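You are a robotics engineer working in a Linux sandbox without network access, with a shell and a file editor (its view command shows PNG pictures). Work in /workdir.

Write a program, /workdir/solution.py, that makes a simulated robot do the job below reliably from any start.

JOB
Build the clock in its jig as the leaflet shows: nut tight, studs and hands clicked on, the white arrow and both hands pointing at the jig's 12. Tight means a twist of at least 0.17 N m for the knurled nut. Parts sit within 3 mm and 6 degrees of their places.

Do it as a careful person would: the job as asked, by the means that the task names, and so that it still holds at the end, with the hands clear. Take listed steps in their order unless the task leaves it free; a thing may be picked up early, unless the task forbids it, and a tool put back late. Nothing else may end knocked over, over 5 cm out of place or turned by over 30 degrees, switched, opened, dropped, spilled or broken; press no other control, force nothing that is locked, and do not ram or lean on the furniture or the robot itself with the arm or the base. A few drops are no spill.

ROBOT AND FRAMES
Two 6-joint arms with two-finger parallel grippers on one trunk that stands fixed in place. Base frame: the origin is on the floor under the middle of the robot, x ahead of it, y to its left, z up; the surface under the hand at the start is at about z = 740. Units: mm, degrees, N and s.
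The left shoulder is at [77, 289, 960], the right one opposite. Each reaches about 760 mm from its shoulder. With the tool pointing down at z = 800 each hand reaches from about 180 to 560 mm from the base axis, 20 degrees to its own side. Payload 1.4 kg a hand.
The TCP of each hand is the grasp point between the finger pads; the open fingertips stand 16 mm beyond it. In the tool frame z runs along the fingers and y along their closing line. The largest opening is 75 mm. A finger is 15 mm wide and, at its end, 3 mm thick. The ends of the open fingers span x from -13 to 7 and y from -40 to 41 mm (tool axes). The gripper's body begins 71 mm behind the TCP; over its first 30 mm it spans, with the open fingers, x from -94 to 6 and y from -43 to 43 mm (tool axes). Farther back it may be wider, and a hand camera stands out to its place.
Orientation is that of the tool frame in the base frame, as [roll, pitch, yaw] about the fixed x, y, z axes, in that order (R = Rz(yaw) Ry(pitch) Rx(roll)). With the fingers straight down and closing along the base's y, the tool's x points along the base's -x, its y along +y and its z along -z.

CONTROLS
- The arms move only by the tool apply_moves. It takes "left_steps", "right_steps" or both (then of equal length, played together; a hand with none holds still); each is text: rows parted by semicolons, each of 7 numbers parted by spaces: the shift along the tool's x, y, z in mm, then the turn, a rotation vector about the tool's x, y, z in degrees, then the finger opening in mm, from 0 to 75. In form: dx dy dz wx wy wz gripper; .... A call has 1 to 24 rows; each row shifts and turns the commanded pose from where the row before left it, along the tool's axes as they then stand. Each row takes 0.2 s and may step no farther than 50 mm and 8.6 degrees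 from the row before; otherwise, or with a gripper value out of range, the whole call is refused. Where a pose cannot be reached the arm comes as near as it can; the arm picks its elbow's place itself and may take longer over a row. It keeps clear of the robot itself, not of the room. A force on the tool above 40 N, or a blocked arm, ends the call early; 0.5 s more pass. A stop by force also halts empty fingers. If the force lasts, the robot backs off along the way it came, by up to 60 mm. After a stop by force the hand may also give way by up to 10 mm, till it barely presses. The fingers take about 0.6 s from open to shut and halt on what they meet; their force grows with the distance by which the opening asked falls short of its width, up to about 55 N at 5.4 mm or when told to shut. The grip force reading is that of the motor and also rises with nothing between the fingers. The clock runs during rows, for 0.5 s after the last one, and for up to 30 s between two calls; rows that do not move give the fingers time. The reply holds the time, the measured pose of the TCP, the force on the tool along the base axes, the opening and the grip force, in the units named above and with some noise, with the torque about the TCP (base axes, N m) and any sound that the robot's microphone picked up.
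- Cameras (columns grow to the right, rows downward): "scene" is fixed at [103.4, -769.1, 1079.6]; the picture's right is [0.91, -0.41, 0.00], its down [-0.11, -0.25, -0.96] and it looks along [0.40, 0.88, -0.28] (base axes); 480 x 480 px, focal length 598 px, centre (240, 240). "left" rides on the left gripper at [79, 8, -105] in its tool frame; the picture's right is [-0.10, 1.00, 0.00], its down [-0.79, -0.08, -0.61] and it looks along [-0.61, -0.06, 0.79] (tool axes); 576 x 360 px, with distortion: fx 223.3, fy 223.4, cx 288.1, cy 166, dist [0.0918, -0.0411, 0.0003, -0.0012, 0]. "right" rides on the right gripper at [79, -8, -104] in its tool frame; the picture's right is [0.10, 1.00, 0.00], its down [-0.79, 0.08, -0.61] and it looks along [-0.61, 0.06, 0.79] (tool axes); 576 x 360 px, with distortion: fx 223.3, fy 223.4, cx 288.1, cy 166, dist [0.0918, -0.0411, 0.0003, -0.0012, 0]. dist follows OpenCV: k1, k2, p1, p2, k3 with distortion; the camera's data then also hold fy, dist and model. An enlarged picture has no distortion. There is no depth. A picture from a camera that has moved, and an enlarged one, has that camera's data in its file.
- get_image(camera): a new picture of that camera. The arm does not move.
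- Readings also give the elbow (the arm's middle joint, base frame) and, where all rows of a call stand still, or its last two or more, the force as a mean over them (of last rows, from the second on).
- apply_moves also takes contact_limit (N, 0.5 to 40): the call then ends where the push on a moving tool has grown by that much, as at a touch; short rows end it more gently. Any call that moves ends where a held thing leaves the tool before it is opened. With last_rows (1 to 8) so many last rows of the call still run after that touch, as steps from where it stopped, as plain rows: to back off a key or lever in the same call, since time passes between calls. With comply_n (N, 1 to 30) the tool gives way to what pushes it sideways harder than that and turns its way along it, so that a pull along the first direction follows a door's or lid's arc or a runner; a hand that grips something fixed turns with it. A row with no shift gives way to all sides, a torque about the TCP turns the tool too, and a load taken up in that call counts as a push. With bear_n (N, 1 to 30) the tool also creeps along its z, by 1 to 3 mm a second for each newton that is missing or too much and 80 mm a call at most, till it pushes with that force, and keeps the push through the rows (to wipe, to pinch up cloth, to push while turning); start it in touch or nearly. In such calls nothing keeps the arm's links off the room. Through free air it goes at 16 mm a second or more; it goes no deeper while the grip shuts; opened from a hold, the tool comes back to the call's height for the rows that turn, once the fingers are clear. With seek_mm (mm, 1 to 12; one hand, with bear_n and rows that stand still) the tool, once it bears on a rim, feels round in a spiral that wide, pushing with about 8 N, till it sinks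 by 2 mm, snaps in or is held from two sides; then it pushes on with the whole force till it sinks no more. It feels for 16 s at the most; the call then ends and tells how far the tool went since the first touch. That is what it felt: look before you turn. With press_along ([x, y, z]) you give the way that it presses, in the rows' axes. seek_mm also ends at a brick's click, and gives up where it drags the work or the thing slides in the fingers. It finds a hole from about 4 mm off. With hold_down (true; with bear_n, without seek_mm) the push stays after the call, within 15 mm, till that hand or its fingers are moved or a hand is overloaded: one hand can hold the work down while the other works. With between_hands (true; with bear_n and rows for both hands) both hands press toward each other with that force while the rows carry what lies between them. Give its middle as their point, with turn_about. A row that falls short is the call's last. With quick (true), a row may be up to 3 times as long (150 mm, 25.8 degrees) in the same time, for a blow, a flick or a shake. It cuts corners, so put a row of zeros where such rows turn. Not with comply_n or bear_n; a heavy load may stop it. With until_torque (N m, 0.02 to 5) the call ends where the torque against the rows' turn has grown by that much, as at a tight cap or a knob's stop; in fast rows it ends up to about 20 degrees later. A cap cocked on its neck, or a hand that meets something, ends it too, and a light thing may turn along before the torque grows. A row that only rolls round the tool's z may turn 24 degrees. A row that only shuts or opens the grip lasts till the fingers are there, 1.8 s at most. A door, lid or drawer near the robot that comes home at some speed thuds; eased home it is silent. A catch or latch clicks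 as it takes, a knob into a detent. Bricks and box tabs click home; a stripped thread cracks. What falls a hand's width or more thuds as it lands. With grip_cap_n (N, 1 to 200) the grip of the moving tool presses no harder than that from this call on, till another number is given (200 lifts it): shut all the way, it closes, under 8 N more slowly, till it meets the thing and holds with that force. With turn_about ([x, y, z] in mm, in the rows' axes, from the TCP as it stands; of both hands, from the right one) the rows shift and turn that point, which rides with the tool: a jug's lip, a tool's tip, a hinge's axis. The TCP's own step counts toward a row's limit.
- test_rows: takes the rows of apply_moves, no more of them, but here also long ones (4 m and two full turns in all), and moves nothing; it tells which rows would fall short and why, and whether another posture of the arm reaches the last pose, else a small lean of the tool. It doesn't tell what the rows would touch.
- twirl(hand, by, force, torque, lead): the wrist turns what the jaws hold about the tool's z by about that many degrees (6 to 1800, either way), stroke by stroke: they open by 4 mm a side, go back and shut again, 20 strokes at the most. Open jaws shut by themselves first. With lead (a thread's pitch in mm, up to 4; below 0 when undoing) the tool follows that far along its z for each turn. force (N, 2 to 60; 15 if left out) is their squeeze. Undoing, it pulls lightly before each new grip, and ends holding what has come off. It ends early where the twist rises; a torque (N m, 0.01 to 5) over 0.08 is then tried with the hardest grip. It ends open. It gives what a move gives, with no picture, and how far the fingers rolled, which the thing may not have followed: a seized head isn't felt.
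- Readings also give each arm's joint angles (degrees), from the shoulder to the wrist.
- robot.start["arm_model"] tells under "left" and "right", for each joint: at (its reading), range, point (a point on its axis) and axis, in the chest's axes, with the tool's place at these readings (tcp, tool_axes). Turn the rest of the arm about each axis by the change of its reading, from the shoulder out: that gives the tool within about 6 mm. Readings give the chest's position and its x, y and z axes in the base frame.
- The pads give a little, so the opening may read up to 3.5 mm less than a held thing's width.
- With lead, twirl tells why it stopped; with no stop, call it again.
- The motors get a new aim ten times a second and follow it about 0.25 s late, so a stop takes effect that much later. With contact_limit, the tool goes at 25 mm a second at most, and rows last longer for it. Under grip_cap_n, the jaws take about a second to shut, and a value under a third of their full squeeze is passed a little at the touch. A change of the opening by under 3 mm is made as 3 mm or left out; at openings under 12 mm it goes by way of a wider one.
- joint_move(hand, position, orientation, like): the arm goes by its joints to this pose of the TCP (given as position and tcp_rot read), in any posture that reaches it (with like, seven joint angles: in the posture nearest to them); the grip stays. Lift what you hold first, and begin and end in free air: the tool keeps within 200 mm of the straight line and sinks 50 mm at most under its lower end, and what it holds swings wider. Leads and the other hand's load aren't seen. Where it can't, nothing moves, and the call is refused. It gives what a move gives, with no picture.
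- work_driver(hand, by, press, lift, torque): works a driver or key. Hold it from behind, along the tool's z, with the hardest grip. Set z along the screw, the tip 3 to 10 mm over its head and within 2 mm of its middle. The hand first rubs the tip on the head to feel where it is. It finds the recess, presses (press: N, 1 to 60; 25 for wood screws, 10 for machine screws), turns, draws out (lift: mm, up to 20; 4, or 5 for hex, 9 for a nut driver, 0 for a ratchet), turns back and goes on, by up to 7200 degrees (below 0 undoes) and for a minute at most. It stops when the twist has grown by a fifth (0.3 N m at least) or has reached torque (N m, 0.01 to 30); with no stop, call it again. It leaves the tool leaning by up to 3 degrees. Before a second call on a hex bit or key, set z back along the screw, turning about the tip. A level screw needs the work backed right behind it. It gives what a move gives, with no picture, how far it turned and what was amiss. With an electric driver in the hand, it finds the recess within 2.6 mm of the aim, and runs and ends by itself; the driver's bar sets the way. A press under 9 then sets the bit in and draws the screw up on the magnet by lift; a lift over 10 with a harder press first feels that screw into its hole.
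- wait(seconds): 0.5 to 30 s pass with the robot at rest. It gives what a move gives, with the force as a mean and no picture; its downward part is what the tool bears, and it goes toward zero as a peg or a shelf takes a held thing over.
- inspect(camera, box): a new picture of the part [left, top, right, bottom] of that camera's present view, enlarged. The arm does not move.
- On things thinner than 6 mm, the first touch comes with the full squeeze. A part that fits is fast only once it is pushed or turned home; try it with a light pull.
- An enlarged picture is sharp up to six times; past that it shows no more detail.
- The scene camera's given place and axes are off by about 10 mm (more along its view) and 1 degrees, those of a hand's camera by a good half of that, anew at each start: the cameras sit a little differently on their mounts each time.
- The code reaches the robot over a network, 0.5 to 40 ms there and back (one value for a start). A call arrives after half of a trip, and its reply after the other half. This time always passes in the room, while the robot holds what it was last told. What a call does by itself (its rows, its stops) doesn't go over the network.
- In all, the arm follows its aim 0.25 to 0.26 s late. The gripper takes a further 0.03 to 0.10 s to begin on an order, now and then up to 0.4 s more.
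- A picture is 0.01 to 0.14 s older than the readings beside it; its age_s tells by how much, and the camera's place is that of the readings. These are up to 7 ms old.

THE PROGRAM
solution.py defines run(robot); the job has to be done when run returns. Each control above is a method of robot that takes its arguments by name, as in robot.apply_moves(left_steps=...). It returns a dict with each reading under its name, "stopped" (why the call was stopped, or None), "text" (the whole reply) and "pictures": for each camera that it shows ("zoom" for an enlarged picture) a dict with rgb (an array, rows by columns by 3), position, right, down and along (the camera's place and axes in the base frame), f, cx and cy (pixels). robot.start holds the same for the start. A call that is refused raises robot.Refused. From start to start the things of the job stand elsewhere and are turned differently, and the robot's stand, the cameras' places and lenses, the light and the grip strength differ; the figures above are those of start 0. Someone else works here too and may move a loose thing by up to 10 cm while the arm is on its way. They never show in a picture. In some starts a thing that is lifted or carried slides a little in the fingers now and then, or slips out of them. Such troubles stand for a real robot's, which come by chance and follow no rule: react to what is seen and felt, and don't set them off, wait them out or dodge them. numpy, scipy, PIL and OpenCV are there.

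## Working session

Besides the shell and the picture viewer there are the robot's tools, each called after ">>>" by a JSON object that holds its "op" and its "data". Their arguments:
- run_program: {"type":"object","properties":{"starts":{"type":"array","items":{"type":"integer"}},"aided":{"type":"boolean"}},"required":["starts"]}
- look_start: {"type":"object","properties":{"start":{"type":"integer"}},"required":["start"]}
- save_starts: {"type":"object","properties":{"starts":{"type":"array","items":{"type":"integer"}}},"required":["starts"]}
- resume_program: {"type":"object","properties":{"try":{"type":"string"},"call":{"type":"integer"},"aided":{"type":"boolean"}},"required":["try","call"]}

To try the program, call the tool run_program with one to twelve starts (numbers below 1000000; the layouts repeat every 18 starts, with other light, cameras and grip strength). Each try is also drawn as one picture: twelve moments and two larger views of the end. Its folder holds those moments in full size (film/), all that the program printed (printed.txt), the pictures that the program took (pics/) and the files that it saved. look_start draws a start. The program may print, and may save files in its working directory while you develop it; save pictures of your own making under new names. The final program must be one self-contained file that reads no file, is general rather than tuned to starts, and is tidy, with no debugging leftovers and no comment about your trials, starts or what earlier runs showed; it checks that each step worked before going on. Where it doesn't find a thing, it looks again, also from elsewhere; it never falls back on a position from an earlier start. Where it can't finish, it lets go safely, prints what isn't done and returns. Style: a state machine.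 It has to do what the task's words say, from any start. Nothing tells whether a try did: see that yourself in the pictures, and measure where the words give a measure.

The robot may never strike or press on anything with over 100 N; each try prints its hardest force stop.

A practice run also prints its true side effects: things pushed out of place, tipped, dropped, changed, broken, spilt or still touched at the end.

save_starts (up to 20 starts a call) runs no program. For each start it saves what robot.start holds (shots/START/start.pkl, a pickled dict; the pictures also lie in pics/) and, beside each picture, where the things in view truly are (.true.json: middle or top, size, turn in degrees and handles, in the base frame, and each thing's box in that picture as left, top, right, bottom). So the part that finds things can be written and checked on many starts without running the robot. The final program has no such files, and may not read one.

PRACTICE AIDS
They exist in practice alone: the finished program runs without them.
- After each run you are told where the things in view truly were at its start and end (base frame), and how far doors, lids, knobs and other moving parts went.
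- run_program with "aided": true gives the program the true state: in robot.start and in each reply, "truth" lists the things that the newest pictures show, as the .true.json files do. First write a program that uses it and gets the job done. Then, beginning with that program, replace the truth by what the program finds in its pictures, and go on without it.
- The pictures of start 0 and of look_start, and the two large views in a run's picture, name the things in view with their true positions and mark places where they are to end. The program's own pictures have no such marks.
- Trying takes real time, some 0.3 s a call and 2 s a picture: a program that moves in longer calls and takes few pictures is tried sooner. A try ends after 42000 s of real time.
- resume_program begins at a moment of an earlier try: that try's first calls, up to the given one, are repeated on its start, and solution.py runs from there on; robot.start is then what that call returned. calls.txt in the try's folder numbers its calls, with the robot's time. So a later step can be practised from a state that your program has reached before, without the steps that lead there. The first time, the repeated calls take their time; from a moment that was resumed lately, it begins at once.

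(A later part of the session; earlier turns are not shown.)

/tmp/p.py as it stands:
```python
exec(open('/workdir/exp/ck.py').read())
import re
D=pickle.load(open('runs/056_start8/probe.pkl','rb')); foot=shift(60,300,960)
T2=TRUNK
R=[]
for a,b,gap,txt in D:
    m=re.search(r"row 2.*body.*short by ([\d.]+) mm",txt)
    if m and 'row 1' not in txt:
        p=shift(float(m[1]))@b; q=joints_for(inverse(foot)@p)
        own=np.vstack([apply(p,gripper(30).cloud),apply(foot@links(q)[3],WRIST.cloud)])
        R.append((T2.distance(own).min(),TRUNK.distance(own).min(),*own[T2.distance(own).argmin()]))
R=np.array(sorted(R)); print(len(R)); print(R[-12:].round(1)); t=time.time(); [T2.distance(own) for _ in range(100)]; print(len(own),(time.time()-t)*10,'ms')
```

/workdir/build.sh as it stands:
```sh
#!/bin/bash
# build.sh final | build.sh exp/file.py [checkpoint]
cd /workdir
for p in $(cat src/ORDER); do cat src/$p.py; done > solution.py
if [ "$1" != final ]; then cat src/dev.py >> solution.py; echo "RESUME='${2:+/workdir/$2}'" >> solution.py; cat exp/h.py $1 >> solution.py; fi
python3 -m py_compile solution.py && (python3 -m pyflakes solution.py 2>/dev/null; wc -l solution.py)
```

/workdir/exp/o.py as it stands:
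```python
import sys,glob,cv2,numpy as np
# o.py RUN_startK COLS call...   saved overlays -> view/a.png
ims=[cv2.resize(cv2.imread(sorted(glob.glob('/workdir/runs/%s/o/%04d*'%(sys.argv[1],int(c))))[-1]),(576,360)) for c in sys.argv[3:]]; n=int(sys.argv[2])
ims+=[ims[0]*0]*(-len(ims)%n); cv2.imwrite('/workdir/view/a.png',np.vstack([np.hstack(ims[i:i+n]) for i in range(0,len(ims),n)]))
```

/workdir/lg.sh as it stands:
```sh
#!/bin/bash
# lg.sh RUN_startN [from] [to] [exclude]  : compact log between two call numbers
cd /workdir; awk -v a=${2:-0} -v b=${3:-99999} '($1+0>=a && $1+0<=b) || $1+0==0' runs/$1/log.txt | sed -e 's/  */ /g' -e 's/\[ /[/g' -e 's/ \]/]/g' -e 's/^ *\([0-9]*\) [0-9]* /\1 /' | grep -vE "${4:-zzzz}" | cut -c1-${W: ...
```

>>> {"op": "resume_program", "data": {"try": "064_start40", "call": 593}}

```text
start 40: the program ran to its end; ended at 686 s after 91 calls; force stops 0; side effects: none; picture: runs/067_start40/film.png
truly, at the start (base frame, mm): clock jig middle [416.0, 202.0, 764.0], turned 103.0 degrees; clock movement middle [423.0, -307.0, 768.0], turned 62.0 degrees; rubber gasket middle [353.0, -210.0, 759.0], turned -90.0 degrees; poured clock face middle [411.0, 512.0, 782.0], turned -64.0 degrees; brass washer middle [288.0, -210.0, 758.0], turned -90.0 degrees; knurled nut middle [471.0, -123.0, 754.0], turned 25.0 degrees; quarter stud middle [260.0, 39.0, 748.0], turned 84.0 degrees; hour stud middle [315.0, -66.0, 759.0], turned -90.0 degrees; hour stud middle [401.0, -136.0, 755.0], turned 83.0 degrees; quarter stud middle [271.0, -154.0, 759.0], turned -90.0 degrees; hour stud middle [361.0, 41.0, 746.0], turned -86.0 degrees; hour stud middle [224.0, -24.0, 746.0], turned 43.0 degrees; quarter stud middle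 [315.0, -110.0, 759.0], turned -90.0 degrees; hour stud middle [359.0, -154.0, 759.0], turned -90.0 degrees; hour stud middle [314.0, 10.0, 755.0], turned 50.0 degrees; quarter stud middle [390.0, -82.0, 757.0], turned 50.0 degrees
truly, at the end (base frame, mm): clock jig middle [326.0, 190.0, 764.0], turned 103.0 degrees; clock movement middle [329.0, 190.0, 790.0], turned 103.0 degrees; rubber gasket middle [336.0, 191.0, 780.0], turned -63.0 degrees; poured clock face middle [337.0, 191.0, 785.0], turned 104.0 degrees; brass washer middle [288.0, -210.0, 758.0], turned -90.0 degrees; knurled nut middle [471.0, -123.0, 754.0], turned 25.0 degrees; quarter stud middle [260.0, 39.0, 748.0], turned 84.0 degrees; hour stud middle [315.0, -66.0, 759.0], turned -90.0 degrees; hour stud middle [401.0, -136.0, 755.0], turned 83.0 degrees; quarter stud middle [271.0, -154.0, 759.0], turned -90.0 degrees; hour stud middle [361.0, 41.0, 746.0], turned -86.0 degrees; hour stud middle [224.0, -24.0, 746.0], turned 43.0 degrees; quarter stud middle [315.0, -110.0, 759.0], turned -90.0 degrees; hour stud middle [359.0, -154.0, 759.0], turned -90.0 degrees; hour stud middle [314.0, 10.0, 755.0], turned 50.0 degrees; quarter stud middle [390.0, -82.0, 757.0], turned 50.0 degrees
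```

```bash
cd /workdir && echo NONE > exp/STOP && ./build.sh exp/p1.py && rm -rf old/src_068 && cp -r src old/src_068
```

```text
2462 solution.py
```

>>> {"op": "run_program", "data": {"starts": [54,55,56,57,58,59,60,61,62,63,64,65]}}

```text
start 54: the program ran to its end; ended at 1280 s after 1651 calls; force stops 0; side effects: none; picture: runs/068_start54/film.png
truly, at the start (base frame, mm): clock jig middle [518.0, 140.0, 764.0], turned -90.0 degrees; clock movement middle [444.0, -337.0, 772.0], turned 74.0 degrees; rubber gasket middle [413.0, -263.0, 759.0], turned -90.0 degrees; poured clock face middle [497.0, 480.0, 782.0], turned -72.0 degrees; brass washer middle [348.0, -262.0, 758.0], turned -90.0 degrees; knurled nut middle [593.0, -168.0, 754.0], turned 44.0 degrees; quarter stud middle [289.0, -68.0, 748.0], turned 93.0 degrees; hour stud middle [377.0, -119.0, 759.0], turned -90.0 degrees; hour stud middle [420.0, -163.0, 759.0], turned -90.0 degrees; quarter stud middle [273.0, -215.0, 748.0], turned -90.0 degrees; hour stud middle [405.0, 12.0, 746.0], turned -23.0 degrees; hour stud middle [281.0, -110.0, 746.0], turned -115.0 degrees; quarter stud middle [376.0, -163.0, 759.0], turned -90.0 degrees; hour stud middle [457.0, -185.0, 755.0], turned -107.0 degrees; hour stud middle [398.0, -35.0, 748.0], turned 133.0 degrees; quarter stud middle [453.0, -126.0, 757.0], turned -123.0 degrees
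truly, at the end (base frame, mm): clock jig middle [518.0, 140.0, 764.0], turned -90.0 degrees; clock movement middle [515.0, 140.0, 790.0], turned -90.0 degrees; rubber gasket middle [481.0, 137.0, 780.0], turned -87.0 degrees; poured clock face middle [497.0, 480.0, 782.0], turned -72.0 degrees; brass washer middle [348.0, -262.0, 758.0], turned -90.0 degrees; knurled nut middle [593.0, -168.0, 754.0], turned 44.0 degrees; quarter stud middle [289.0, -68.0, 748.0], turned 93.0 degrees; hour stud middle [377.0, -119.0, 759.0], turned -90.0 degrees; hour stud middle [420.0, -163.0, 759.0], turned -90.0 degrees; quarter stud middle [273.0, -215.0, 748.0], turned -90.0 degrees; hour stud middle [405.0, 12.0, 746.0], turned -23.0 degrees; hour stud middle [281.0, -110.0, 746.0], turned -115.0 degrees; quarter stud middle [376.0, -163.0, 759.0], turned -90.0 degrees; hour stud middle [457.0, -185.0, 755.0], turned -107.0 degrees; hour stud middle [398.0, -35.0, 748.0], turned 133.0 degrees; quarter stud middle [453.0, -126.0, 757.0], turned -123.0 degrees

start 55: the program ran to its end; ended at 1918 s after 1206 calls; force stops 0; side effects: none; picture: runs/068_start55/film.png
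truly, at the start (base frame, mm): clock jig middle [468.0, 240.0, 764.0], turned -90.0 degrees; clock movement middle [483.0, -4.0, 777.0], turned 82.0 degrees; rubber gasket middle [339.0, -152.0, 759.0], turned -93.0 degrees; poured clock face middle [382.0, 568.0, 782.0], turned -63.0 degrees; brass washer middle [274.0, -149.0, 758.0], turned -93.0 degrees; knurled nut middle [494.0, -60.0, 754.0], turned -93.0 degrees; quarter stud middle [225.0, 30.0, 748.0], turned -152.0 degrees; hour stud middle [308.0, -7.0, 759.0], turned -93.0 degrees; hour stud middle [377.0, -73.0, 755.0], turned -114.0 degrees; quarter stud middle [260.0, -92.0, 759.0], turned -93.0 degrees; hour stud middle [406.0, 101.0, 746.0], turned 48.0 degrees; hour stud middle [264.0, -5.0, 759.0], turned -93.0 degrees; quarter stud middle [306.0, -51.0, 759.0], turned -93.0 degrees; hour stud middle [348.0, -97.0, 759.0], turned -93.0 degrees; hour stud middle [265.0, 215.0, 746.0], turned -177.0 degrees; quarter stud middle [386.0, -25.0, 757.0], turned -42.0 degrees
truly, at the end (base frame, mm): clock jig middle [468.0, 240.0, 764.0], turned -90.0 degrees; clock movement middle [465.0, 241.0, 790.0], turned -90.0 degrees; rubber gasket middle [457.0, 241.0, 780.0], turned -68.0 degrees; poured clock face middle [457.0, 241.0, 785.0], turned -90.0 degrees; brass washer middle [456.0, 241.0, 789.0], turned 71.0 degrees; knurled nut middle [457.0, 241.0, 795.0], turned -77.0 degrees; quarter stud middle [541.0, 241.0, 790.0], turned -63.0 degrees; hour stud middle [415.0, 314.0, 790.0], turned -40.0 degrees; hour stud middle [414.0, 169.0, 790.0], turned -42.0 degrees; quarter stud middle [456.0, 157.0, 790.0], turned -34.0 degrees; hour stud middle [529.0, 199.0, 790.0], turned -50.0 degrees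; hour stud middle [499.0, 314.0, 790.0], turned -15.0 degrees; quarter stud middle [373.0, 242.0, 790.0], turned -44.0 degrees; hour stud middle [384.0, 200.0, 790.0], turned -53.0 degrees; hour stud middle [529.0, 283.0, 790.0], turned 174.0 degrees; quarter stud middle [457.0, 325.0, 790.0], turned 3.0 degrees

start 56: the program ran to its end; ended at 2891 s after 1638 calls; force stops 0; side effects: none; picture: runs/068_start56/film.png
truly, at the start (base frame, mm): clock jig middle [618.0, 190.0, 764.0], turned -90.0 degrees; clock movement middle [643.0, -68.0, 777.0], turned 95.0 degrees; rubber gasket middle [501.0, -222.0, 759.0], turned -89.0 degrees; poured clock face middle [565.0, 448.0, 782.0], turned -63.0 degrees; brass washer middle [436.0, -224.0, 758.0], turned -89.0 degrees; knurled nut middle [618.0, -127.0, 754.0], turned -92.0 degrees; quarter stud middle [384.0, 54.0, 748.0], turned 173.0 degrees; hour stud middle [460.0, -79.0, 759.0], turned -89.0 degrees; hour stud middle [541.0, -120.0, 755.0], turned -26.0 degrees; quarter stud middle [376.0, -180.0, 748.0], turned 94.0 degrees; hour stud middle [577.0, 53.0, 746.0], turned 90.0 degrees; hour stud middle [378.0, -85.0, 746.0], turned 168.0 degrees; quarter stud middle [461.0, -123.0, 759.0], turned -89.0 degrees; hour stud middle [506.0, -166.0, 759.0], turned -89.0 degrees; hour stud middle [532.0, 40.0, 746.0], turned 98.0 degrees; quarter stud middle [504.0, -78.0, 759.0], turned -89.0 degrees
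truly, at the end (base frame, mm): clock jig middle [618.0, 190.0, 764.0], turned -90.0 degrees; clock movement middle [616.0, 190.0, 790.0], turned -90.0 degrees; rubber gasket middle [608.0, 190.0, 780.0], turned -32.0 degrees; poured clock face middle [608.0, 190.0, 785.0], turned -89.0 degrees; brass washer middle [608.0, 190.0, 789.0], turned -57.0 degrees; knurled nut middle [608.0, 190.0, 795.0], turned -54.0 degrees; quarter stud middle [524.0, 188.0, 790.0], turned -157.0 degrees; hour stud middle [534.0, 230.0, 790.0], turned -59.0 degrees; hour stud middle [681.0, 150.0, 790.0], turned -121.0 degrees; quarter stud middle [691.0, 192.0, 790.0], turned -129.0 degrees; hour stud middle [651.0, 119.0, 790.0], turned -171.0 degrees; hour stud middle [567.0, 116.0, 790.0], turned -161.0 degrees; quarter stud middle [610.0, 106.0, 790.0], turned -59.0 degrees; hour stud middle [679.0, 234.0, 790.0], turned 174.0 degrees; quarter stud middle [605.0, 274.0, 790.0], turned -47.0 degrees; hour stud middle [648.0, 264.0, 790.0], turned 123.0 degrees

start 57: the program ran to its end; ended at 2527 s after 1493 calls; force stops 0; side effects: none; picture: runs/068_start57/film.png
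truly, at the start (base frame, mm): clock jig middle [502.0, 118.0, 764.0], turned 83.0 degrees; clock movement middle [532.0, -77.0, 775.0], turned -104.0 degrees; rubber gasket middle [403.0, -310.0, 759.0], turned -90.0 degrees; poured clock face middle [452.0, 440.0, 782.0], turned -78.0 degrees; brass washer middle [338.0, -310.0, 758.0], turned -90.0 degrees; knurled nut middle [558.0, -238.0, 754.0], turned 44.0 degrees; quarter stud middle [267.0, -135.0, 748.0], turned 123.0 degrees; hour stud middle [365.0, -166.0, 759.0], turned -90.0 degrees; hour stud middle [462.0, -220.0, 755.0], turned 136.0 degrees; quarter stud middle [263.0, -262.0, 748.0], turned 178.0 degrees; hour stud middle [399.0, -19.0, 746.0], turned -95.0 degrees; hour stud middle [321.0, -166.0, 759.0], turned -90.0 degrees; quarter stud middle [365.0, -210.0, 759.0], turned -90.0 degrees; hour stud middle [438.0, -264.0, 755.0], turned 23.0 degrees; hour stud middle [330.0, 42.0, 746.0], turned -173.0 degrees; quarter stud middle [435.0, -161.0, 757.0], turned -175.0 degrees
truly, at the end (base frame, mm): clock jig middle [502.0, 118.0, 764.0], turned 82.0 degrees; clock movement middle [503.0, 119.0, 790.0], turned 82.0 degrees; rubber gasket middle [511.0, 117.0, 780.0], turned -28.0 degrees; poured clock face middle [512.0, 117.0, 785.0], turned 81.0 degrees; brass washer middle [511.0, 117.0, 789.0], turned 177.0 degrees; knurled nut middle [511.0, 118.0, 795.0], turned 61.0 degrees; quarter stud middle [595.0, 104.0, 790.0], turned 174.0 degrees; hour stud middle [458.0, 52.0, 790.0], turned -70.0 degrees; hour stud middle [541.0, 39.0, 790.0], turned -117.0 degrees; quarter stud middle [525.0, 200.0, 790.0], turned -123.0 degrees; hour stud middle [590.0, 147.0, 790.0], turned 141.0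 degrees; hour stud middle [565.0, 182.0, 790.0], turned -39.0 degrees; quarter stud middle [429.0, 131.0, 790.0], turned -62.0 degrees; hour stud middle [577.0, 64.0, 790.0], turned -157.0 degrees; hour stud middle [482.0, 196.0, 790.0], turned 54.0 degrees; quarter stud middle [498.0, 34.0, 790.0], turned -153.0 degrees

start 58: the program ran to its end; ended at 2478 s after 1483 calls; force stops 0; side effects: none; picture: runs/068_start58/film.png
truly, at the start (base frame, mm): clock jig middle [416.0, 202.0, 764.0], turned 103.0 degrees; clock movement middle [423.0, -307.0, 768.0], turned 62.0 degrees; rubber gasket middle [353.0, -210.0, 759.0], turned -90.0 degrees; poured clock face middle [411.0, 512.0, 782.0], turned -64.0 degrees; brass washer middle [288.0, -210.0, 758.0], turned -90.0 degrees; knurled nut middle [471.0, -123.0, 754.0], turned 25.0 degrees; quarter stud middle [260.0, 39.0, 748.0], turned 84.0 degrees; hour stud middle [315.0, -66.0, 759.0], turned -90.0 degrees; hour stud middle [401.0, -136.0, 755.0], turned 83.0 degrees; quarter stud middle [271.0, -154.0, 759.0], turned -90.0 degrees; hour stud middle [361.0, 41.0, 746.0], turned -86.0 degrees; hour stud middle [224.0, -24.0, 746.0], turned 43.0 degrees; quarter stud middle [315.0, -110.0, 759.0], turned -90.0 degrees; hour stud middle [359.0, -154.0, 759.0], turned -90.0 degrees; hour stud middle [314.0, 10.0, 755.0], turned 50.0 degrees; quarter stud middle [390.0, -82.0, 757.0], turned 50.0 degrees
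truly, at the end (base frame, mm): clock jig middle [416.0, 202.0, 764.0], turned 103.0 degrees; clock movement middle [417.0, 202.0, 790.0], turned 103.0 degrees; rubber gasket middle [424.0, 204.0, 780.0], turned -54.0 degrees; poured clock face middle [425.0, 204.0, 785.0], turned 104.0 degrees; brass washer middle [424.0, 204.0, 789.0], turned -7.0 degrees; knurled nut middle [425.0, 204.0, 795.0], turned 31.0 degrees; quarter stud middle [446.0, 123.0, 790.0], turned 128.0 degrees; hour stud middle [345.0, 227.0, 790.0], turned -41.0 degrees; hour stud middle [403.0, 123.0, 790.0], turned 110.0 degrees; quarter stud middle [344.0, 183.0, 790.0], turned -51.0 degrees; hour stud middle [484.0, 144.0, 790.0], turned 142.0 degrees; hour stud middle [365.0, 145.0, 790.0], turned -84.0 degrees; quarter stud middle [405.0, 285.0, 790.0], turned -36.0 degrees; hour stud middle [506.0, 181.0, 790.0], turned -44.0 degrees; hour stud middle [486.0, 263.0, 790.0], turned 67.0 degrees; quarter stud middle [507.0, 225.0, 790.0], turned 83.0 degrees

start 59: the program ran to its end; ended at 3025 s after 1819 calls; force stops 0; side effects: none; picture: runs/068_start59/film.png
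truly, at the start (base frame, mm): clock jig middle [618.0, 190.0, 764.0], turned -90.0 degrees; clock movement middle [541.0, -349.0, 768.0], turned 165.0 degrees; rubber gasket middle [503.0, -210.0, 759.0], turned -90.0 degrees; poured clock face middle [544.0, 514.0, 782.0], turned -55.0 degrees; brass washer middle [438.0, -210.0, 758.0], turned -90.0 degrees; knurled nut middle [621.0, -121.0, 754.0], turned -31.0 degrees; quarter stud middle [370.0, -28.0, 748.0], turned -65.0 degrees; hour stud middle [465.0, -66.0, 759.0], turned -90.0 degrees; hour stud middle [544.0, -122.0, 755.0], turned -175.0 degrees; quarter stud middle [378.0, -169.0, 748.0], turned 176.0 degrees; hour stud middle [446.0, 108.0, 746.0], turned -171.0 degrees; hour stud middle [362.0, -67.0, 746.0], turned -92.0 degrees; quarter stud middle [465.0, -110.0, 759.0], turned -90.0 degrees; hour stud middle [509.0, -154.0, 759.0], turned -90.0 degrees; hour stud middle [482.0, 52.0, 746.0], turned -68.0 degrees; quarter stud middle [509.0, -66.0, 759.0], turned -90.0 degrees
truly, at the end (base frame, mm): clock jig middle [618.0, 190.0, 764.0], turned -90.0 degrees; clock movement middle [615.0, 191.0, 790.0], turned -90.0 degrees; rubber gasket middle [608.0, 190.0, 780.0], turned -31.0 degrees; poured clock face middle [607.0, 191.0, 785.0], turned -91.0 degrees; brass washer middle [607.0, 190.0, 789.0], turned -114.0 degrees; knurled nut middle [607.0, 191.0, 795.0], turned 15.0 degrees; quarter stud middle [691.0, 190.0, 790.0], turned 51.0 degrees; hour stud middle [565.0, 264.0, 790.0], turned -56.0 degrees; hour stud middle [679.0, 148.0, 790.0], turned -142.0 degrees; quarter stud middle [606.0, 107.0, 790.0], turned -156.0 degrees; hour stud middle [648.0, 117.0, 790.0], turned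 139.0 degrees; hour stud middle [564.0, 118.0, 790.0], turned 95.0 degrees; quarter stud middle [523.0, 191.0, 790.0], turned -58.0 degrees; hour stud middle [534.0, 233.0, 790.0], turned -39.0 degrees; hour stud middle [680.0, 232.0, 790.0], turned -10.0 degrees; quarter stud middle [608.0, 275.0, 790.0], turned -60.0 degrees

start 60: the program ran to its end; ended at 2453 s after 1523 calls; force stops 0; side effects: none; picture: runs/068_start60/film.png
truly, at the start (base frame, mm): clock jig middle [544.0, 144.0, 764.0], turned -92.0 degrees; clock movement middle [594.0, -334.0, 768.0], turned 103.0 degrees; rubber gasket middle [415.0, -212.0, 759.0], turned -89.0 degrees; poured clock face middle [437.0, 550.0, 782.0], turned -55.0 degrees; brass washer middle [350.0, -213.0, 758.0], turned -89.0 degrees; knurled nut middle [515.0, -126.0, 754.0], turned 57.0 degrees; quarter stud middle [294.0, 81.0, 748.0], turned 30.0 degrees; hour stud middle [375.0, -69.0, 759.0], turned -89.0 degrees; hour stud middle [420.0, -112.0, 759.0], turned -89.0 degrees; quarter stud middle [333.0, -157.0, 759.0], turned -89.0 degrees; hour stud middle [468.0, -35.0, 755.0], turned 56.0 degrees; hour stud middle [276.0, -53.0, 746.0], turned 41.0 degrees; quarter stud middle [376.0, -113.0, 759.0], turned -89.0 degrees; hour stud middle [421.0, -156.0, 759.0], turned -89.0 degrees; hour stud middle [375.0, -25.0, 759.0], turned -89.0 degrees; quarter stud middle [419.0, -68.0, 759.0], turned -89.0 degrees
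truly, at the end (base frame, mm): clock jig middle [544.0, 144.0, 764.0], turned -92.0 degrees; clock movement middle [542.0, 144.0, 790.0], turned -92.0 degrees; rubber gasket middle [533.0, 144.0, 780.0], turned -57.0 degrees; poured clock face middle [534.0, 144.0, 785.0], turned -93.0 degrees; brass washer middle [534.0, 145.0, 789.0], turned -62.0 degrees; knurled nut middle [534.0, 144.0, 795.0], turned 63.0 degrees; quarter stud middle [450.0, 148.0, 790.0], turned 46.0 degrees; hour stud middle [496.0, 219.0, 790.0], turned -51.0 degrees; hour stud middle [460.0, 105.0, 790.0], turned -62.0 degrees; quarter stud middle [538.0, 228.0, 790.0], turned -41.0 degrees; hour stud middle [605.0, 99.0, 790.0], turned -109.0 degrees; hour stud middle [573.0, 70.0, 790.0], turned -97.0 degrees; quarter stud middle [531.0, 60.0, 790.0], turned -58.0 degrees; hour stud middle [489.0, 73.0, 790.0], turned -62.0 degrees; hour stud middle [464.0, 189.0, 790.0], turned -53.0 degrees; quarter stud middle [618.0, 141.0, 790.0], turned -55.0 degrees

start 61: the program ran to its end; ended at 2419 s after 1502 calls; force stops 0; side effects: none; picture: runs/068_start61/film.png
truly, at the start (base frame, mm): clock jig middle [568.0, 190.0, 764.0], turned -90.0 degrees; clock movement middle [621.0, -38.0, 777.0], turned 65.0 degrees; rubber gasket middle [453.0, -210.0, 759.0], turned -90.0 degrees; poured clock face middle [545.0, 525.0, 782.0], turned -59.0 degrees; brass washer middle [388.0, -210.0, 758.0], turned -90.0 degrees; knurled nut middle [603.0, -110.0, 754.0], turned -90.0 degrees; quarter stud middle [350.0, 29.0, 748.0], turned -1.0 degrees; hour stud middle [415.0, -66.0, 759.0], turned -90.0 degrees; hour stud middle [459.0, -110.0, 759.0], turned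 -90.0 degrees; quarter stud middle [371.0, -154.0, 759.0], turned -90.0 degrees; hour stud middle [324.0, -65.0, 746.0], turned -111.0 degrees; quarter stud middle [415.0, -110.0, 759.0], turned -90.0 degrees; hour stud middle [459.0, -154.0, 759.0], turned -90.0 degrees; hour stud middle [365.0, 69.0, 746.0], turned 138.0 degrees; quarter stud middle [459.0, -66.0, 759.0], turned -90.0 degrees; hour stud middle [329.0, -104.0, 746.0], turned -130.0 degrees
truly, at the end (base frame, mm): clock jig middle [568.0, 190.0, 764.0], turned -90.0 degrees; clock movement middle [565.0, 191.0, 790.0], turned -90.0 degrees; rubber gasket middle [558.0, 190.0, 780.0], turned 8.0 degrees; poured clock face middle [558.0, 190.0, 785.0], turned -90.0 degrees; brass washer middle [557.0, 191.0, 789.0], turned -29.0 degrees; knurled nut middle [557.0, 191.0, 795.0], turned -54.0 degrees; quarter stud middle [642.0, 191.0, 790.0], turned -55.0 degrees; hour stud middle [485.0, 232.0, 790.0], turned -53.0 degrees; hour stud middle [600.0, 263.0, 790.0], turned -50.0 degrees; quarter stud middle [474.0, 190.0, 790.0], turned -51.0 degrees; hour stud middle [631.0, 149.0, 790.0], turned -179.0 degrees; hour stud middle [631.0, 233.0, 790.0], turned 134.0 degrees; quarter stud middle [558.0, 274.0, 790.0], turned -48.0 degrees; hour stud middle [516.0, 117.0, 790.0], turned -60.0 degrees; hour stud middle [600.0, 118.0, 790.0], turned -99.0 degrees; quarter stud middle [558.0, 106.0, 790.0], turned -70.0 degrees

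start 62: the program ran to its end; ended at 2233 s after 1426 calls; force stops 0; side effects: none; picture: runs/068_start62/film.png
truly, at the start (base frame, mm): clock jig middle [432.0, 262.0, 764.0], turned -8.0 degrees; clock movement middle [488.0, 43.0, 777.0], turned -161.0 degrees; rubber gasket middle [360.0, -147.0, 759.0], turned -91.0 degrees; poured clock face middle [429.0, 560.0, 782.0], turned -71.0 degrees; brass washer middle [295.0, -145.0, 758.0], turned -91.0 degrees; knurled nut middle [512.0, -50.0, 754.0], turned -91.0 degrees; quarter stud middle [255.0, 89.0, 748.0], turned -144.0 degrees; hour stud middle [325.0, -2.0, 759.0], turned -91.0 degrees; hour stud middle [368.0, -47.0, 759.0], turned -91.0 degrees; quarter stud middle [222.0, -91.0, 748.0], turned 146.0 degrees; hour stud middle [429.0, 94.0, 748.0], turned 95.0 degrees; hour stud middle [209.0, 41.0, 746.0], turned 78.0 degrees; quarter stud middle [324.0, -46.0, 759.0], turned -91.0 degrees; hour stud middle [383.0, -119.0, 755.0], turned -178.0 degrees; hour stud middle [325.0, 42.0, 759.0], turned -91.0 degrees; quarter stud middle [412.0, -31.0, 757.0], turned -42.0 degrees
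truly, at the end (base frame, mm): clock jig middle [432.0, 262.0, 764.0], turned -8.0 degrees; clock movement middle [431.0, 259.0, 790.0], turned -8.0 degrees; rubber gasket middle [431.0, 252.0, 780.0], turned -58.0 degrees; poured clock face middle [431.0, 252.0, 785.0], turned -5.0 degrees; brass washer middle [430.0, 251.0, 789.0], turned 62.0 degrees; knurled nut middle [430.0, 252.0, 795.0], turned -78.0 degrees; quarter stud middle [514.0, 244.0, 790.0], turned -81.0 degrees; hour stud middle [395.0, 328.0, 790.0], turned -36.0 degrees; hour stud middle [479.0, 320.0, 790.0], turned -24.0 degrees; quarter stud middle [423.0, 168.0, 790.0], turned -139.0 degrees; hour stud middle [354.0, 217.0, 790.0], turned 81.0 degrees; hour stud middle [499.0, 203.0, 790.0], turned -66.0 degrees; quarter stud middle [438.0, 335.0, 790.0], turned -37.0 degrees; hour stud middle [507.0, 287.0, 790.0], turned 94.0 degrees; hour stud middle [466.0, 175.0, 790.0], turned -67.0 degrees; quarter stud middle [347.0, 259.0, 790.0], turned 112.0 degrees

start 63: the program ran to its end; ended at 2528 s after 1594 calls; force stops 0; side effects: none; picture: runs/068_start63/film.png
truly, at the start (base frame, mm): clock jig middle [525.0, 245.0, 764.0], turned -54.0 degrees; clock movement middle [662.0, -6.0, 774.0], turned 99.0 degrees; rubber gasket middle [453.0, -160.0, 759.0], turned -90.0 degrees; poured clock face middle [515.0, 573.0, 782.0], turned -66.0 degrees; brass washer middle [388.0, -160.0, 758.0], turned -90.0 degrees; knurled nut middle [573.0, -56.0, 754.0], turned -42.0 degrees; quarter stud middle [322.0, 50.0, 748.0], turned 104.0 degrees; hour stud middle [415.0, -16.0, 759.0], turned -90.0 degrees; hour stud middle [504.0, -66.0, 755.0], turned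 178.0 degrees; quarter stud middle [311.0, -87.0, 748.0], turned -147.0 degrees; hour stud middle [334.0, -1.0, 746.0], turned -148.0 degrees; quarter stud middle [415.0, -60.0, 759.0], turned -90.0 degrees; hour stud middle [459.0, -104.0, 759.0], turned -90.0 degrees; hour stud middle [430.0, 73.0, 746.0], turned -58.0 degrees; quarter stud middle [508.0, -24.0, 757.0], turned -134.0 degrees; hour stud middle [371.0, -60.0, 759.0], turned -90.0 degrees
truly, at the end (base frame, mm): clock jig middle [525.0, 245.0, 764.0], turned -54.0 degrees; clock movement middle [523.0, 244.0, 790.0], turned -53.0 degrees; rubber gasket middle [517.0, 239.0, 780.0], turned -39.0 degrees; poured clock face middle [517.0, 240.0, 785.0], turned -52.0 degrees; brass washer middle [516.0, 239.0, 789.0], turned -40.0 degrees; knurled nut middle [516.0, 239.0, 795.0], turned -23.0 degrees; quarter stud middle [451.0, 188.0, 790.0], turned 132.0 degrees; hour stud middle [528.0, 157.0, 790.0], turned -60.0 degrees; hour stud middle [548.0, 318.0, 790.0], turned 146.0 degrees; quarter stud middle [583.0, 292.0, 790.0], turned 26.0 degrees; hour stud middle [595.0, 208.0, 790.0], turned 47.0 degrees; hour stud middle [505.0, 323.0, 790.0], turned -87.0 degrees; quarter stud middle [465.0, 306.0, 790.0], turned -93.0 degrees; hour stud middle [439.0, 271.0, 790.0], turned -52.0 degrees; hour stud middle [434.0, 228.0, 790.0], turned -141.0 degrees; quarter stud middle [568.0, 174.0, 790.0], turned -170.0 degrees

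start 64: the program ran to its end; ended at 3026 s after 1913 calls; force stops 0; side effects: none; picture: runs/068_start64/film.png
truly, at the start (base frame, mm): clock jig middle [573.0, 199.0, 764.0], turned 8.0 degrees; clock movement middle [656.0, -7.0, 775.0], turned 23.0 degrees; rubber gasket middle [453.0, -210.0, 759.0], turned -90.0 degrees; poured clock face middle [514.0, 531.0, 782.0], turned -61.0 degrees; brass washer middle [388.0, -210.0, 758.0], turned -90.0 degrees; knurled nut middle [603.0, -110.0, 754.0], turned -90.0 degrees; quarter stud middle [355.0, 72.0, 748.0], turned 134.0 degrees; hour stud middle [415.0, -66.0, 759.0], turned -90.0 degrees; hour stud middle [495.0, -121.0, 755.0], turned -103.0 degrees; quarter stud middle [371.0, -154.0, 759.0], turned -90.0 degrees; hour stud middle [412.0, 67.0, 746.0], turned -7.0 degrees; hour stud middle [318.0, -64.0, 746.0], turned -126.0 degrees; quarter stud middle [415.0, -110.0, 759.0], turned -90.0 degrees; hour stud middle [459.0, -154.0, 759.0], turned -90.0 degrees; hour stud middle [419.0, 7.0, 755.0], turned 90.0 degrees; quarter stud middle [486.0, -78.0, 757.0], turned -110.0 degrees
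truly, at the end (base frame, mm): clock jig middle [572.0, 199.0, 764.0], turned 8.0 degrees; clock movement middle [572.0, 198.0, 790.0], turned 7.0 degrees; rubber gasket middle [573.0, 190.0, 780.0], turned -49.0 degrees; poured clock face middle [574.0, 190.0, 785.0], turned 7.0 degrees; brass washer middle [573.0, 189.0, 789.0], turned 150.0 degrees; knurled nut middle [573.0, 190.0, 795.0], turned -105.0 degrees; quarter stud middle [563.0, 273.0, 790.0], turned 170.0 degrees; hour stud middle [496.0, 222.0, 790.0], turned -63.0 degrees; hour stud middle [507.0, 139.0, 790.0], turned 104.0 degrees; quarter stud middle [584.0, 106.0, 790.0], turned -43.0 degrees; hour stud middle [625.0, 123.0, 790.0], turned 117.0 degrees; hour stud middle [640.0, 241.0, 790.0], turned 141.0 degrees; quarter stud middle [657.0, 200.0, 790.0], turned -54.0 degrees; hour stud middle [606.0, 267.0, 790.0], turned -30.0 degrees; hour stud middle [651.0, 157.0, 790.0], turned -70.0 degrees; quarter stud middle [490.0, 179.0, 790.0], turned -82.0 degrees

start 65: the program ran to its end; ended at 2752 s after 1734 calls; force stops 0; side effects: none; picture: runs/068_start65/film.png
truly, at the start (base frame, mm): clock jig middle [418.0, 140.0, 764.0], turned -90.0 degrees; clock movement middle [440.0, -55.0, 777.0], turned -9.0 degrees; rubber gasket middle [313.0, -276.0, 759.0], turned -89.0 degrees; poured clock face middle [369.0, 503.0, 782.0], turned -93.0 degrees; brass washer middle [248.0, -278.0, 758.0], turned -89.0 degrees; knurled nut middle [415.0, -147.0, 754.0], turned -13.0 degrees; quarter stud middle [200.0, -62.0, 757.0], turned -65.0 degrees; hour stud middle [272.0, -133.0, 759.0], turned -89.0 degrees; hour stud middle [317.0, -176.0, 759.0],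 turned -89.0 degrees; quarter stud middle [193.0, -254.0, 748.0], turned 29.0 degrees; hour stud middle [290.0, -27.0, 746.0], turned 146.0 degrees; hour stud middle [192.0, 46.0, 746.0], turned 169.0 degrees; quarter stud middle [273.0, -177.0, 759.0], turned -89.0 degrees; hour stud middle [318.0, -220.0, 759.0], turned -89.0 degrees; hour stud middle [274.0, 19.0, 746.0], turned -139.0 degrees; quarter stud middle [316.0, -132.0, 759.0], turned -89.0 degrees
truly, at the end (base frame, mm): clock jig middle [418.0, 140.0, 764.0], turned -90.0 degrees; clock movement middle [416.0, 140.0, 790.0], turned -90.0 degrees; rubber gasket middle [408.0, 140.0, 780.0], turned -34.0 degrees; poured clock face middle [408.0, 140.0, 785.0], turned -92.0 degrees; brass washer middle [408.0, 140.0, 789.0], turned -60.0 degrees; knurled nut middle [408.0, 140.0, 795.0], turned -10.0 degrees; quarter stud middle [410.0, 224.0, 790.0], turned -68.0 degrees; hour stud middle [368.0, 214.0, 790.0], turned -34.0 degrees; hour stud middle [482.0, 180.0, 790.0], turned -40.0 degrees; quarter stud middle [324.0, 143.0, 790.0], turned -29.0 degrees; hour stud middle [336.0, 184.0, 790.0], turned -142.0 degrees; hour stud middle [479.0, 96.0, 790.0], turned -174.0 degrees; quarter stud middle [405.0, 56.0, 790.0], turned -111.0 degrees; hour stud middle [334.0, 100.0, 790.0], turned -59.0 degrees; hour stud middle [452.0, 212.0, 790.0], turned 75.0 degrees; quarter stud middle [492.0, 138.0, 790.0], turned -50.0 degrees
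```

```bash
cd /workdir; grep -E "PRINT|Traceback" runs/068_start*/log.txt | sed -e 's/runs.068_start//; s/.log.txt//; s/  */ /g' | cut -c1-130; ./lg.sh 068_start54 200 1651 | grep -vE "opening|refit|reach|True|discover" | cut -c1-120 | head -70
```

```text
54: 301 327 PRINT Trying again: the movement is not between the fingers.
54: 391 491 PRINT Trying again: the left arm was stopped: stopped in row 21 (left hand): the held thing left the tool; the command
54: 550 586 PRINT GASKET: no loose gasket is to be seen.
54:1029 907 PRINT GASKET: no loose gasket is to be seen.
54:1643 1269 PRINT GASKET: no loose gasket is to be seen.
54:1651 1280 PRINT Not done: the gasket is not on the shaft; the face is not on the shaft; the arrow does not point at the jig's 1
55:1206 1918 PRINT The clock is built.
56:1638 2891 PRINT The clock is built.
57: 960 1637 PRINT Trying again: the hour stud has moved.
57:1493 2527 PRINT The clock is built.
58: 453 665 PRINT Trying again: the nut has moved.
58: 982 1645 PRINT Trying again: the hour stud has moved.
58:1483 2478 PRINT The clock is built.
59:1025 1661 PRINT Trying again: the fingers missed the hour stud.
59:1274 2108 PRINT Trying again: the hour stud has moved.
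59:1819 3025 PRINT The clock is built.
60: 392 414 PRINT Trying again: the gasket has moved.
60:1523 2453 PRINT The clock is built.
61:1502 2419 PRINT The clock is built.
62: 654 955 PRINT Trying again: the quarter stud has moved.
62:1306 2084 PRINT Trying again: the fingers missed the hour hand.
62:1426 2233 PRINT The clock is built.
63: 684 1013 PRINT Trying again: the quarter stud has moved.
63:1594 2528 PRINT The clock is built.
64: 302 247 PRINT Trying again: the movement has moved.
64: 764 1194 PRINT TIGHTEN: the face is not where it was.
64:1286 1928 PRINT Trying again: the hour stud has moved.
64:1304 1970 PRINT Trying again: the hour stud has moved.
64:1913 3026 PRINT The clock is built.
65: 676 1001 PRINT Trying again: the quarter stud has moved.
65:1512 2427 PRINT Trying again: the hour stud has turned too far between the fingers.
65:1734 2752 PRINT The clock is built.
0 == checkpoint STATE SURVEY real 0 cpu 1
251 == checkpoint STATE MOVEMENT real 313 cpu 43
251 == checkpoint install movement real 313 cpu 43
251 plan movement [443.1 -337. 743.9] y-197 l0 r@[443. -337. 744.] h-78 t9 > r@[508. -101. 749.] h90 t10 > l@[508. -101.
254 plan movement [444.1 -335.6 741.3] y-197 l0 r@[444. -336. 741.] h-77 t-0 > r@[508. -101. 749.] h90 t10 > l@[508. -10
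254 LEG movement l11 r@[444. -336. 741.] h-77 t-0 > r@[508. -101. 749.] h90 t10 
259 see look MOVEMENT 0.56/0.93 [443.8 -333.7 741.2] yaw 164.0 lean 10.9
261 see look MOVEMENT 0.55/0.92 [443.8 -335.1 741.5] yaw 164.1 lean 10.9
267 see look MOVEMENT 0.69/0.69 [510.6 -102.3 793.1] yaw -29.0 lean 0.4
267 held vs plan [-1.4 -0.2 -2.3] [-0.5 0.1 -1.5]
270 LOWER 1.6 r [1.1 0.4 -0.4] F [0.9 0.5 1.7] gap 6.2
273 plan movement [509.4 -100.5 751.4] y-30 l0 l@[509. -101. 751.] h-40 t30 > l@[500. 140. 762.] h-10 t30 jig
280 plan movement [510.2 -104.7 744.5] y-31 l0 l@[510. -105. 745.] h-52 t33 > l@[500. 140. 762.] h-20 t35 jig
280 LEG movement l2 l@[510. -105. 745.] h-52 t33 > l@[500. 140. 762.] h-20 t35 jig
285 see look MOVEMENT 0.59/0.78 [509.9 -102.2 746.7] yaw -31.5 lean 1.4
287 see look MOVEMENT 0.62/0.75 [508.8 -101.9 747.8] yaw -31.8 lean 1.6
293 see look MOVEMENT 0.63/0.75 [494.7 142.3 780.2] yaw -0.3 lean 1.2
293 held vs plan [-0.5 0.3 -3.2] [0.2 0.2 0.5]
297 LOWER 9.8 l [3.5 -1.1 15.4] F [-2.5 0.6 5.1] gap 3.4
298 settle work_in [0 0 0] l [6.2 -1.4 9.] F [0.5 0. 2.4] gap 3.4
299 stir l [4.1 -0.5 -0.4] F [2.2 -0.7 0.6] gap 3.4
299 WORKED movement 0.0 l [4.1 -0.5 13.9] F [2.2 -0.7 0.6] gap 3.4
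301 PRINT Trying again: the movement is not between the fingers.
304 plan movement [504. 139.5 781.7] y0 l0 l@[504. 139. 782.] h-70 t11 > l@[500. 139. 762.] h-70 t10 jig
307 plan movement [500.1 137.9 757.7] y0 l0 l@[500. 138. 758.] h-70 t9 > l@[500. 139. 762.] h-70 t10 jig
307 LEG movement l1 l@[500. 138. 758.] h-70 t9 > l@[500. 139. 762.] h-70 t10 jig
312 see look MOVEMENT 0.58/0.68 [498.9 137.5 758.6] yaw -0.0 lean 1.4
315 see look MOVEMENT 0.61/0.66 [498.8 139. 759.6] yaw 0.1 lean 1.4
321 see look MOVEMENT 0.67/0.72 [495.7 141.8 780.5] yaw -0.2 lean 0.4
321 held vs plan [1.4 -0.6 -3.4] [-0.2 -0.4 0.3]
325 LOWER 2.5 l [0.3 -0.6 8.] F [-2.5 0.8 0.9] gap 6.2
326 settle work_in [0 0 0] l [0.8 -1.3 8.4] F [1. 0.2 1.5] gap 6.2
327 stir l [0.4 -1.4 0.6] F [-2.8 0.6 2.] gap 6.2
327 WORKED movement 0.0 l [0.4 -1.4 7.7] F [-2.8 0.6 2.] gap 6.2
330 see look MOVEMENT 0.68/0.68 [498.2 139.1 779.4] yaw 4.4 lean 0.5
330 held vs plan [0.7 -0.2 -2.9] [-1.2 -1.1 -3.9]
334 LOWER 2.9 l [0.3 0.7 8.4] F [-2.2 1.5 1.8] gap 6.2
335 settle work_in [0 0 0] l [2.6 0.3 8.] F [-2.8 1.3 -0.7] gap 6.2
336 stir l [-0.6 1. -6.5] F [-1.3 -1.1 1.2] gap 6.2
336 WORKED movement 1.0 l [-0.6 1. 0.9] F [-1.3 -1.1 1.2] gap 6.2
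341 see misfit MOVEMENT 0.61/0.91 [498.9 139.2 760.9] yaw 0.3 lean 0.6
341 MISFIT movement [1.15 -0.82 -1.69 0.13 -0.36 0.12]
341 == checkpoint STATE GASKET real 452 cpu 49
341 == checkpoint install gasket real 452 cpu 49
341 plan gasket [403.1 -264.5 756.9] y0 l0 r@[403. -264. 757.] h10 t10 > r@[350. 45. 740.] h50 t10 > l@[350. 45. 740.] h
347 plan gasket [403.6 -263.4 756.7] y-102 l0 r@[404. -263. 757.] h8 t10 > r@[350. 45. 740.] h50 t10 > l@[350. 45. 740.]
347 LEG gasket l0 r@[404. -263. 757.] h8 t10 > r@[350. 45. 740.] h50 t10 
352 see look ? 0.71/1.00 [404.3 -264.2 756.4] yaw -101.9 lean 0.3
354 see look ? 0.74/0.93 [404.6 -262.9 756.1] yaw -101.9 lean 0.3
359 see look ? 0.62/0.68 [354.4 49.5 785.8] yaw -59.9 lean 0.3
359 held vs plan [-0.3 -0. -0.3] [-0.1 0.7 0.]
361 LOWER 4.4 r [1.6 0.5 2.4] F [0.3 -0.2 3.3] gap 24.4
364 plan gasket [351.8 45.3 746.5] y-60 l0 l@[352. 45. 747.] h-40 t10 > l@[498. 140. 778.] h-70 t10 movement
370 plan gasket [350.8 45.3 740.1] y0 l0 l@[351. 45. 740.] h-40 t10 > l@[498. 140. 778.] h-70 t10 movement
370 LEG gasket l0 l@[351. 45. 740.] h-40 t10 > l@[498. 140. 778.] h-70 t10 movement
375 see look ? 0.60/1.00 [350.9 45.3 740.] yaw 0.2 lean 0.2
377 see look ? 0.57/1.00 [350.2 45.8 739.7] yaw 0.2 lean 0.1
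378 LOWER 5.0 l [351.4 45.3 758.7] F [0.1 -0.2 4.7] gap 41.1
384 see look ? 0.64/0.77 [495.3 141.7 823.9] yaw -29.9 lean 1.3
384 held vs plan [1.7 -0. 1.8] [-0.1 0.9 -0.]
388 LOWER 3.2 l [0.8 -0.4 36.2] F [0.1 0.4 3.] gap 24.7
389 settle work_in [0 0 0] l [2.4 -0.9 8.2] F [-2.2 0.4 2.1] gap 24.7
390 >> apply_moves stopped in row 21 (left hand): the held thing left the tool; the commanded pose is now the measured o
391 PRINT Trying again: the left arm was stopped: stopped in row 21 (left hand): the held thing left the tool; the comma
394 plan gasket [493.8 148.9 808.] y-30 l0 l@[494. 149. 808.] h29 t10 > l@[497. 146. 778.] h20 t10 movement
397 recognise gasket False 0.44/0.20/0.58 [480.2 136.5 762.5] y149 l15.0
400 recognise gasket False 0.53/0.23/0.54 [477.6 144.1 762.6] y-127 l30.0
550 PRINT GASKET: no loose gasket is to be seen.
571 see view_face FACE 0.81/0.99 [485.7 480.8 779.4] yaw 18.3 lean 0.3
572 see view_face FACE 0.87/0.70 [485.6 480.9 779.6] yaw 18.2 lean 0.3
```

```bash
cd /workdir && ./lg.sh 068_start54 380 392 | cut -c1-120; python3 exp/o.py 068_start54 2 384 385 397 400
```

```text
0 == checkpoint STATE SURVEY real 0 cpu 1
383 reach l [-1.6 0.5 -3.] F [0.9 -0.5 0.9] gap 24.4
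384 see look ? 0.64/0.77 [495.3 141.7 823.9] yaw -29.9 lean 1.3
384 held vs plan [1.7 -0. 1.8] [-0.1 0.9 -0.]
385 see refit MOVEMENT 0.49/0.88 [496.8 145.6 764.5] yaw 0.3 lean 0.5
387 reach l [1.2 -0.6 0.4] F [0.1 -1. -0.1] gap 24.4
388 LOWER 3.2 l [0.8 -0.4 36.2] F [0.1 0.4 3.] gap 24.7
389 settle work_in [0 0 0] l [2.4 -0.9 8.2] F [-2.2 0.4 2.1] gap 24.7
390 >> apply_moves stopped in row 21 (left hand): the held thing left the tool; the commanded pose is now the measured o
391 PRINT Trying again: the left arm was stopped: stopped in row 21 (left hand): the held thing left the tool; the comma
```

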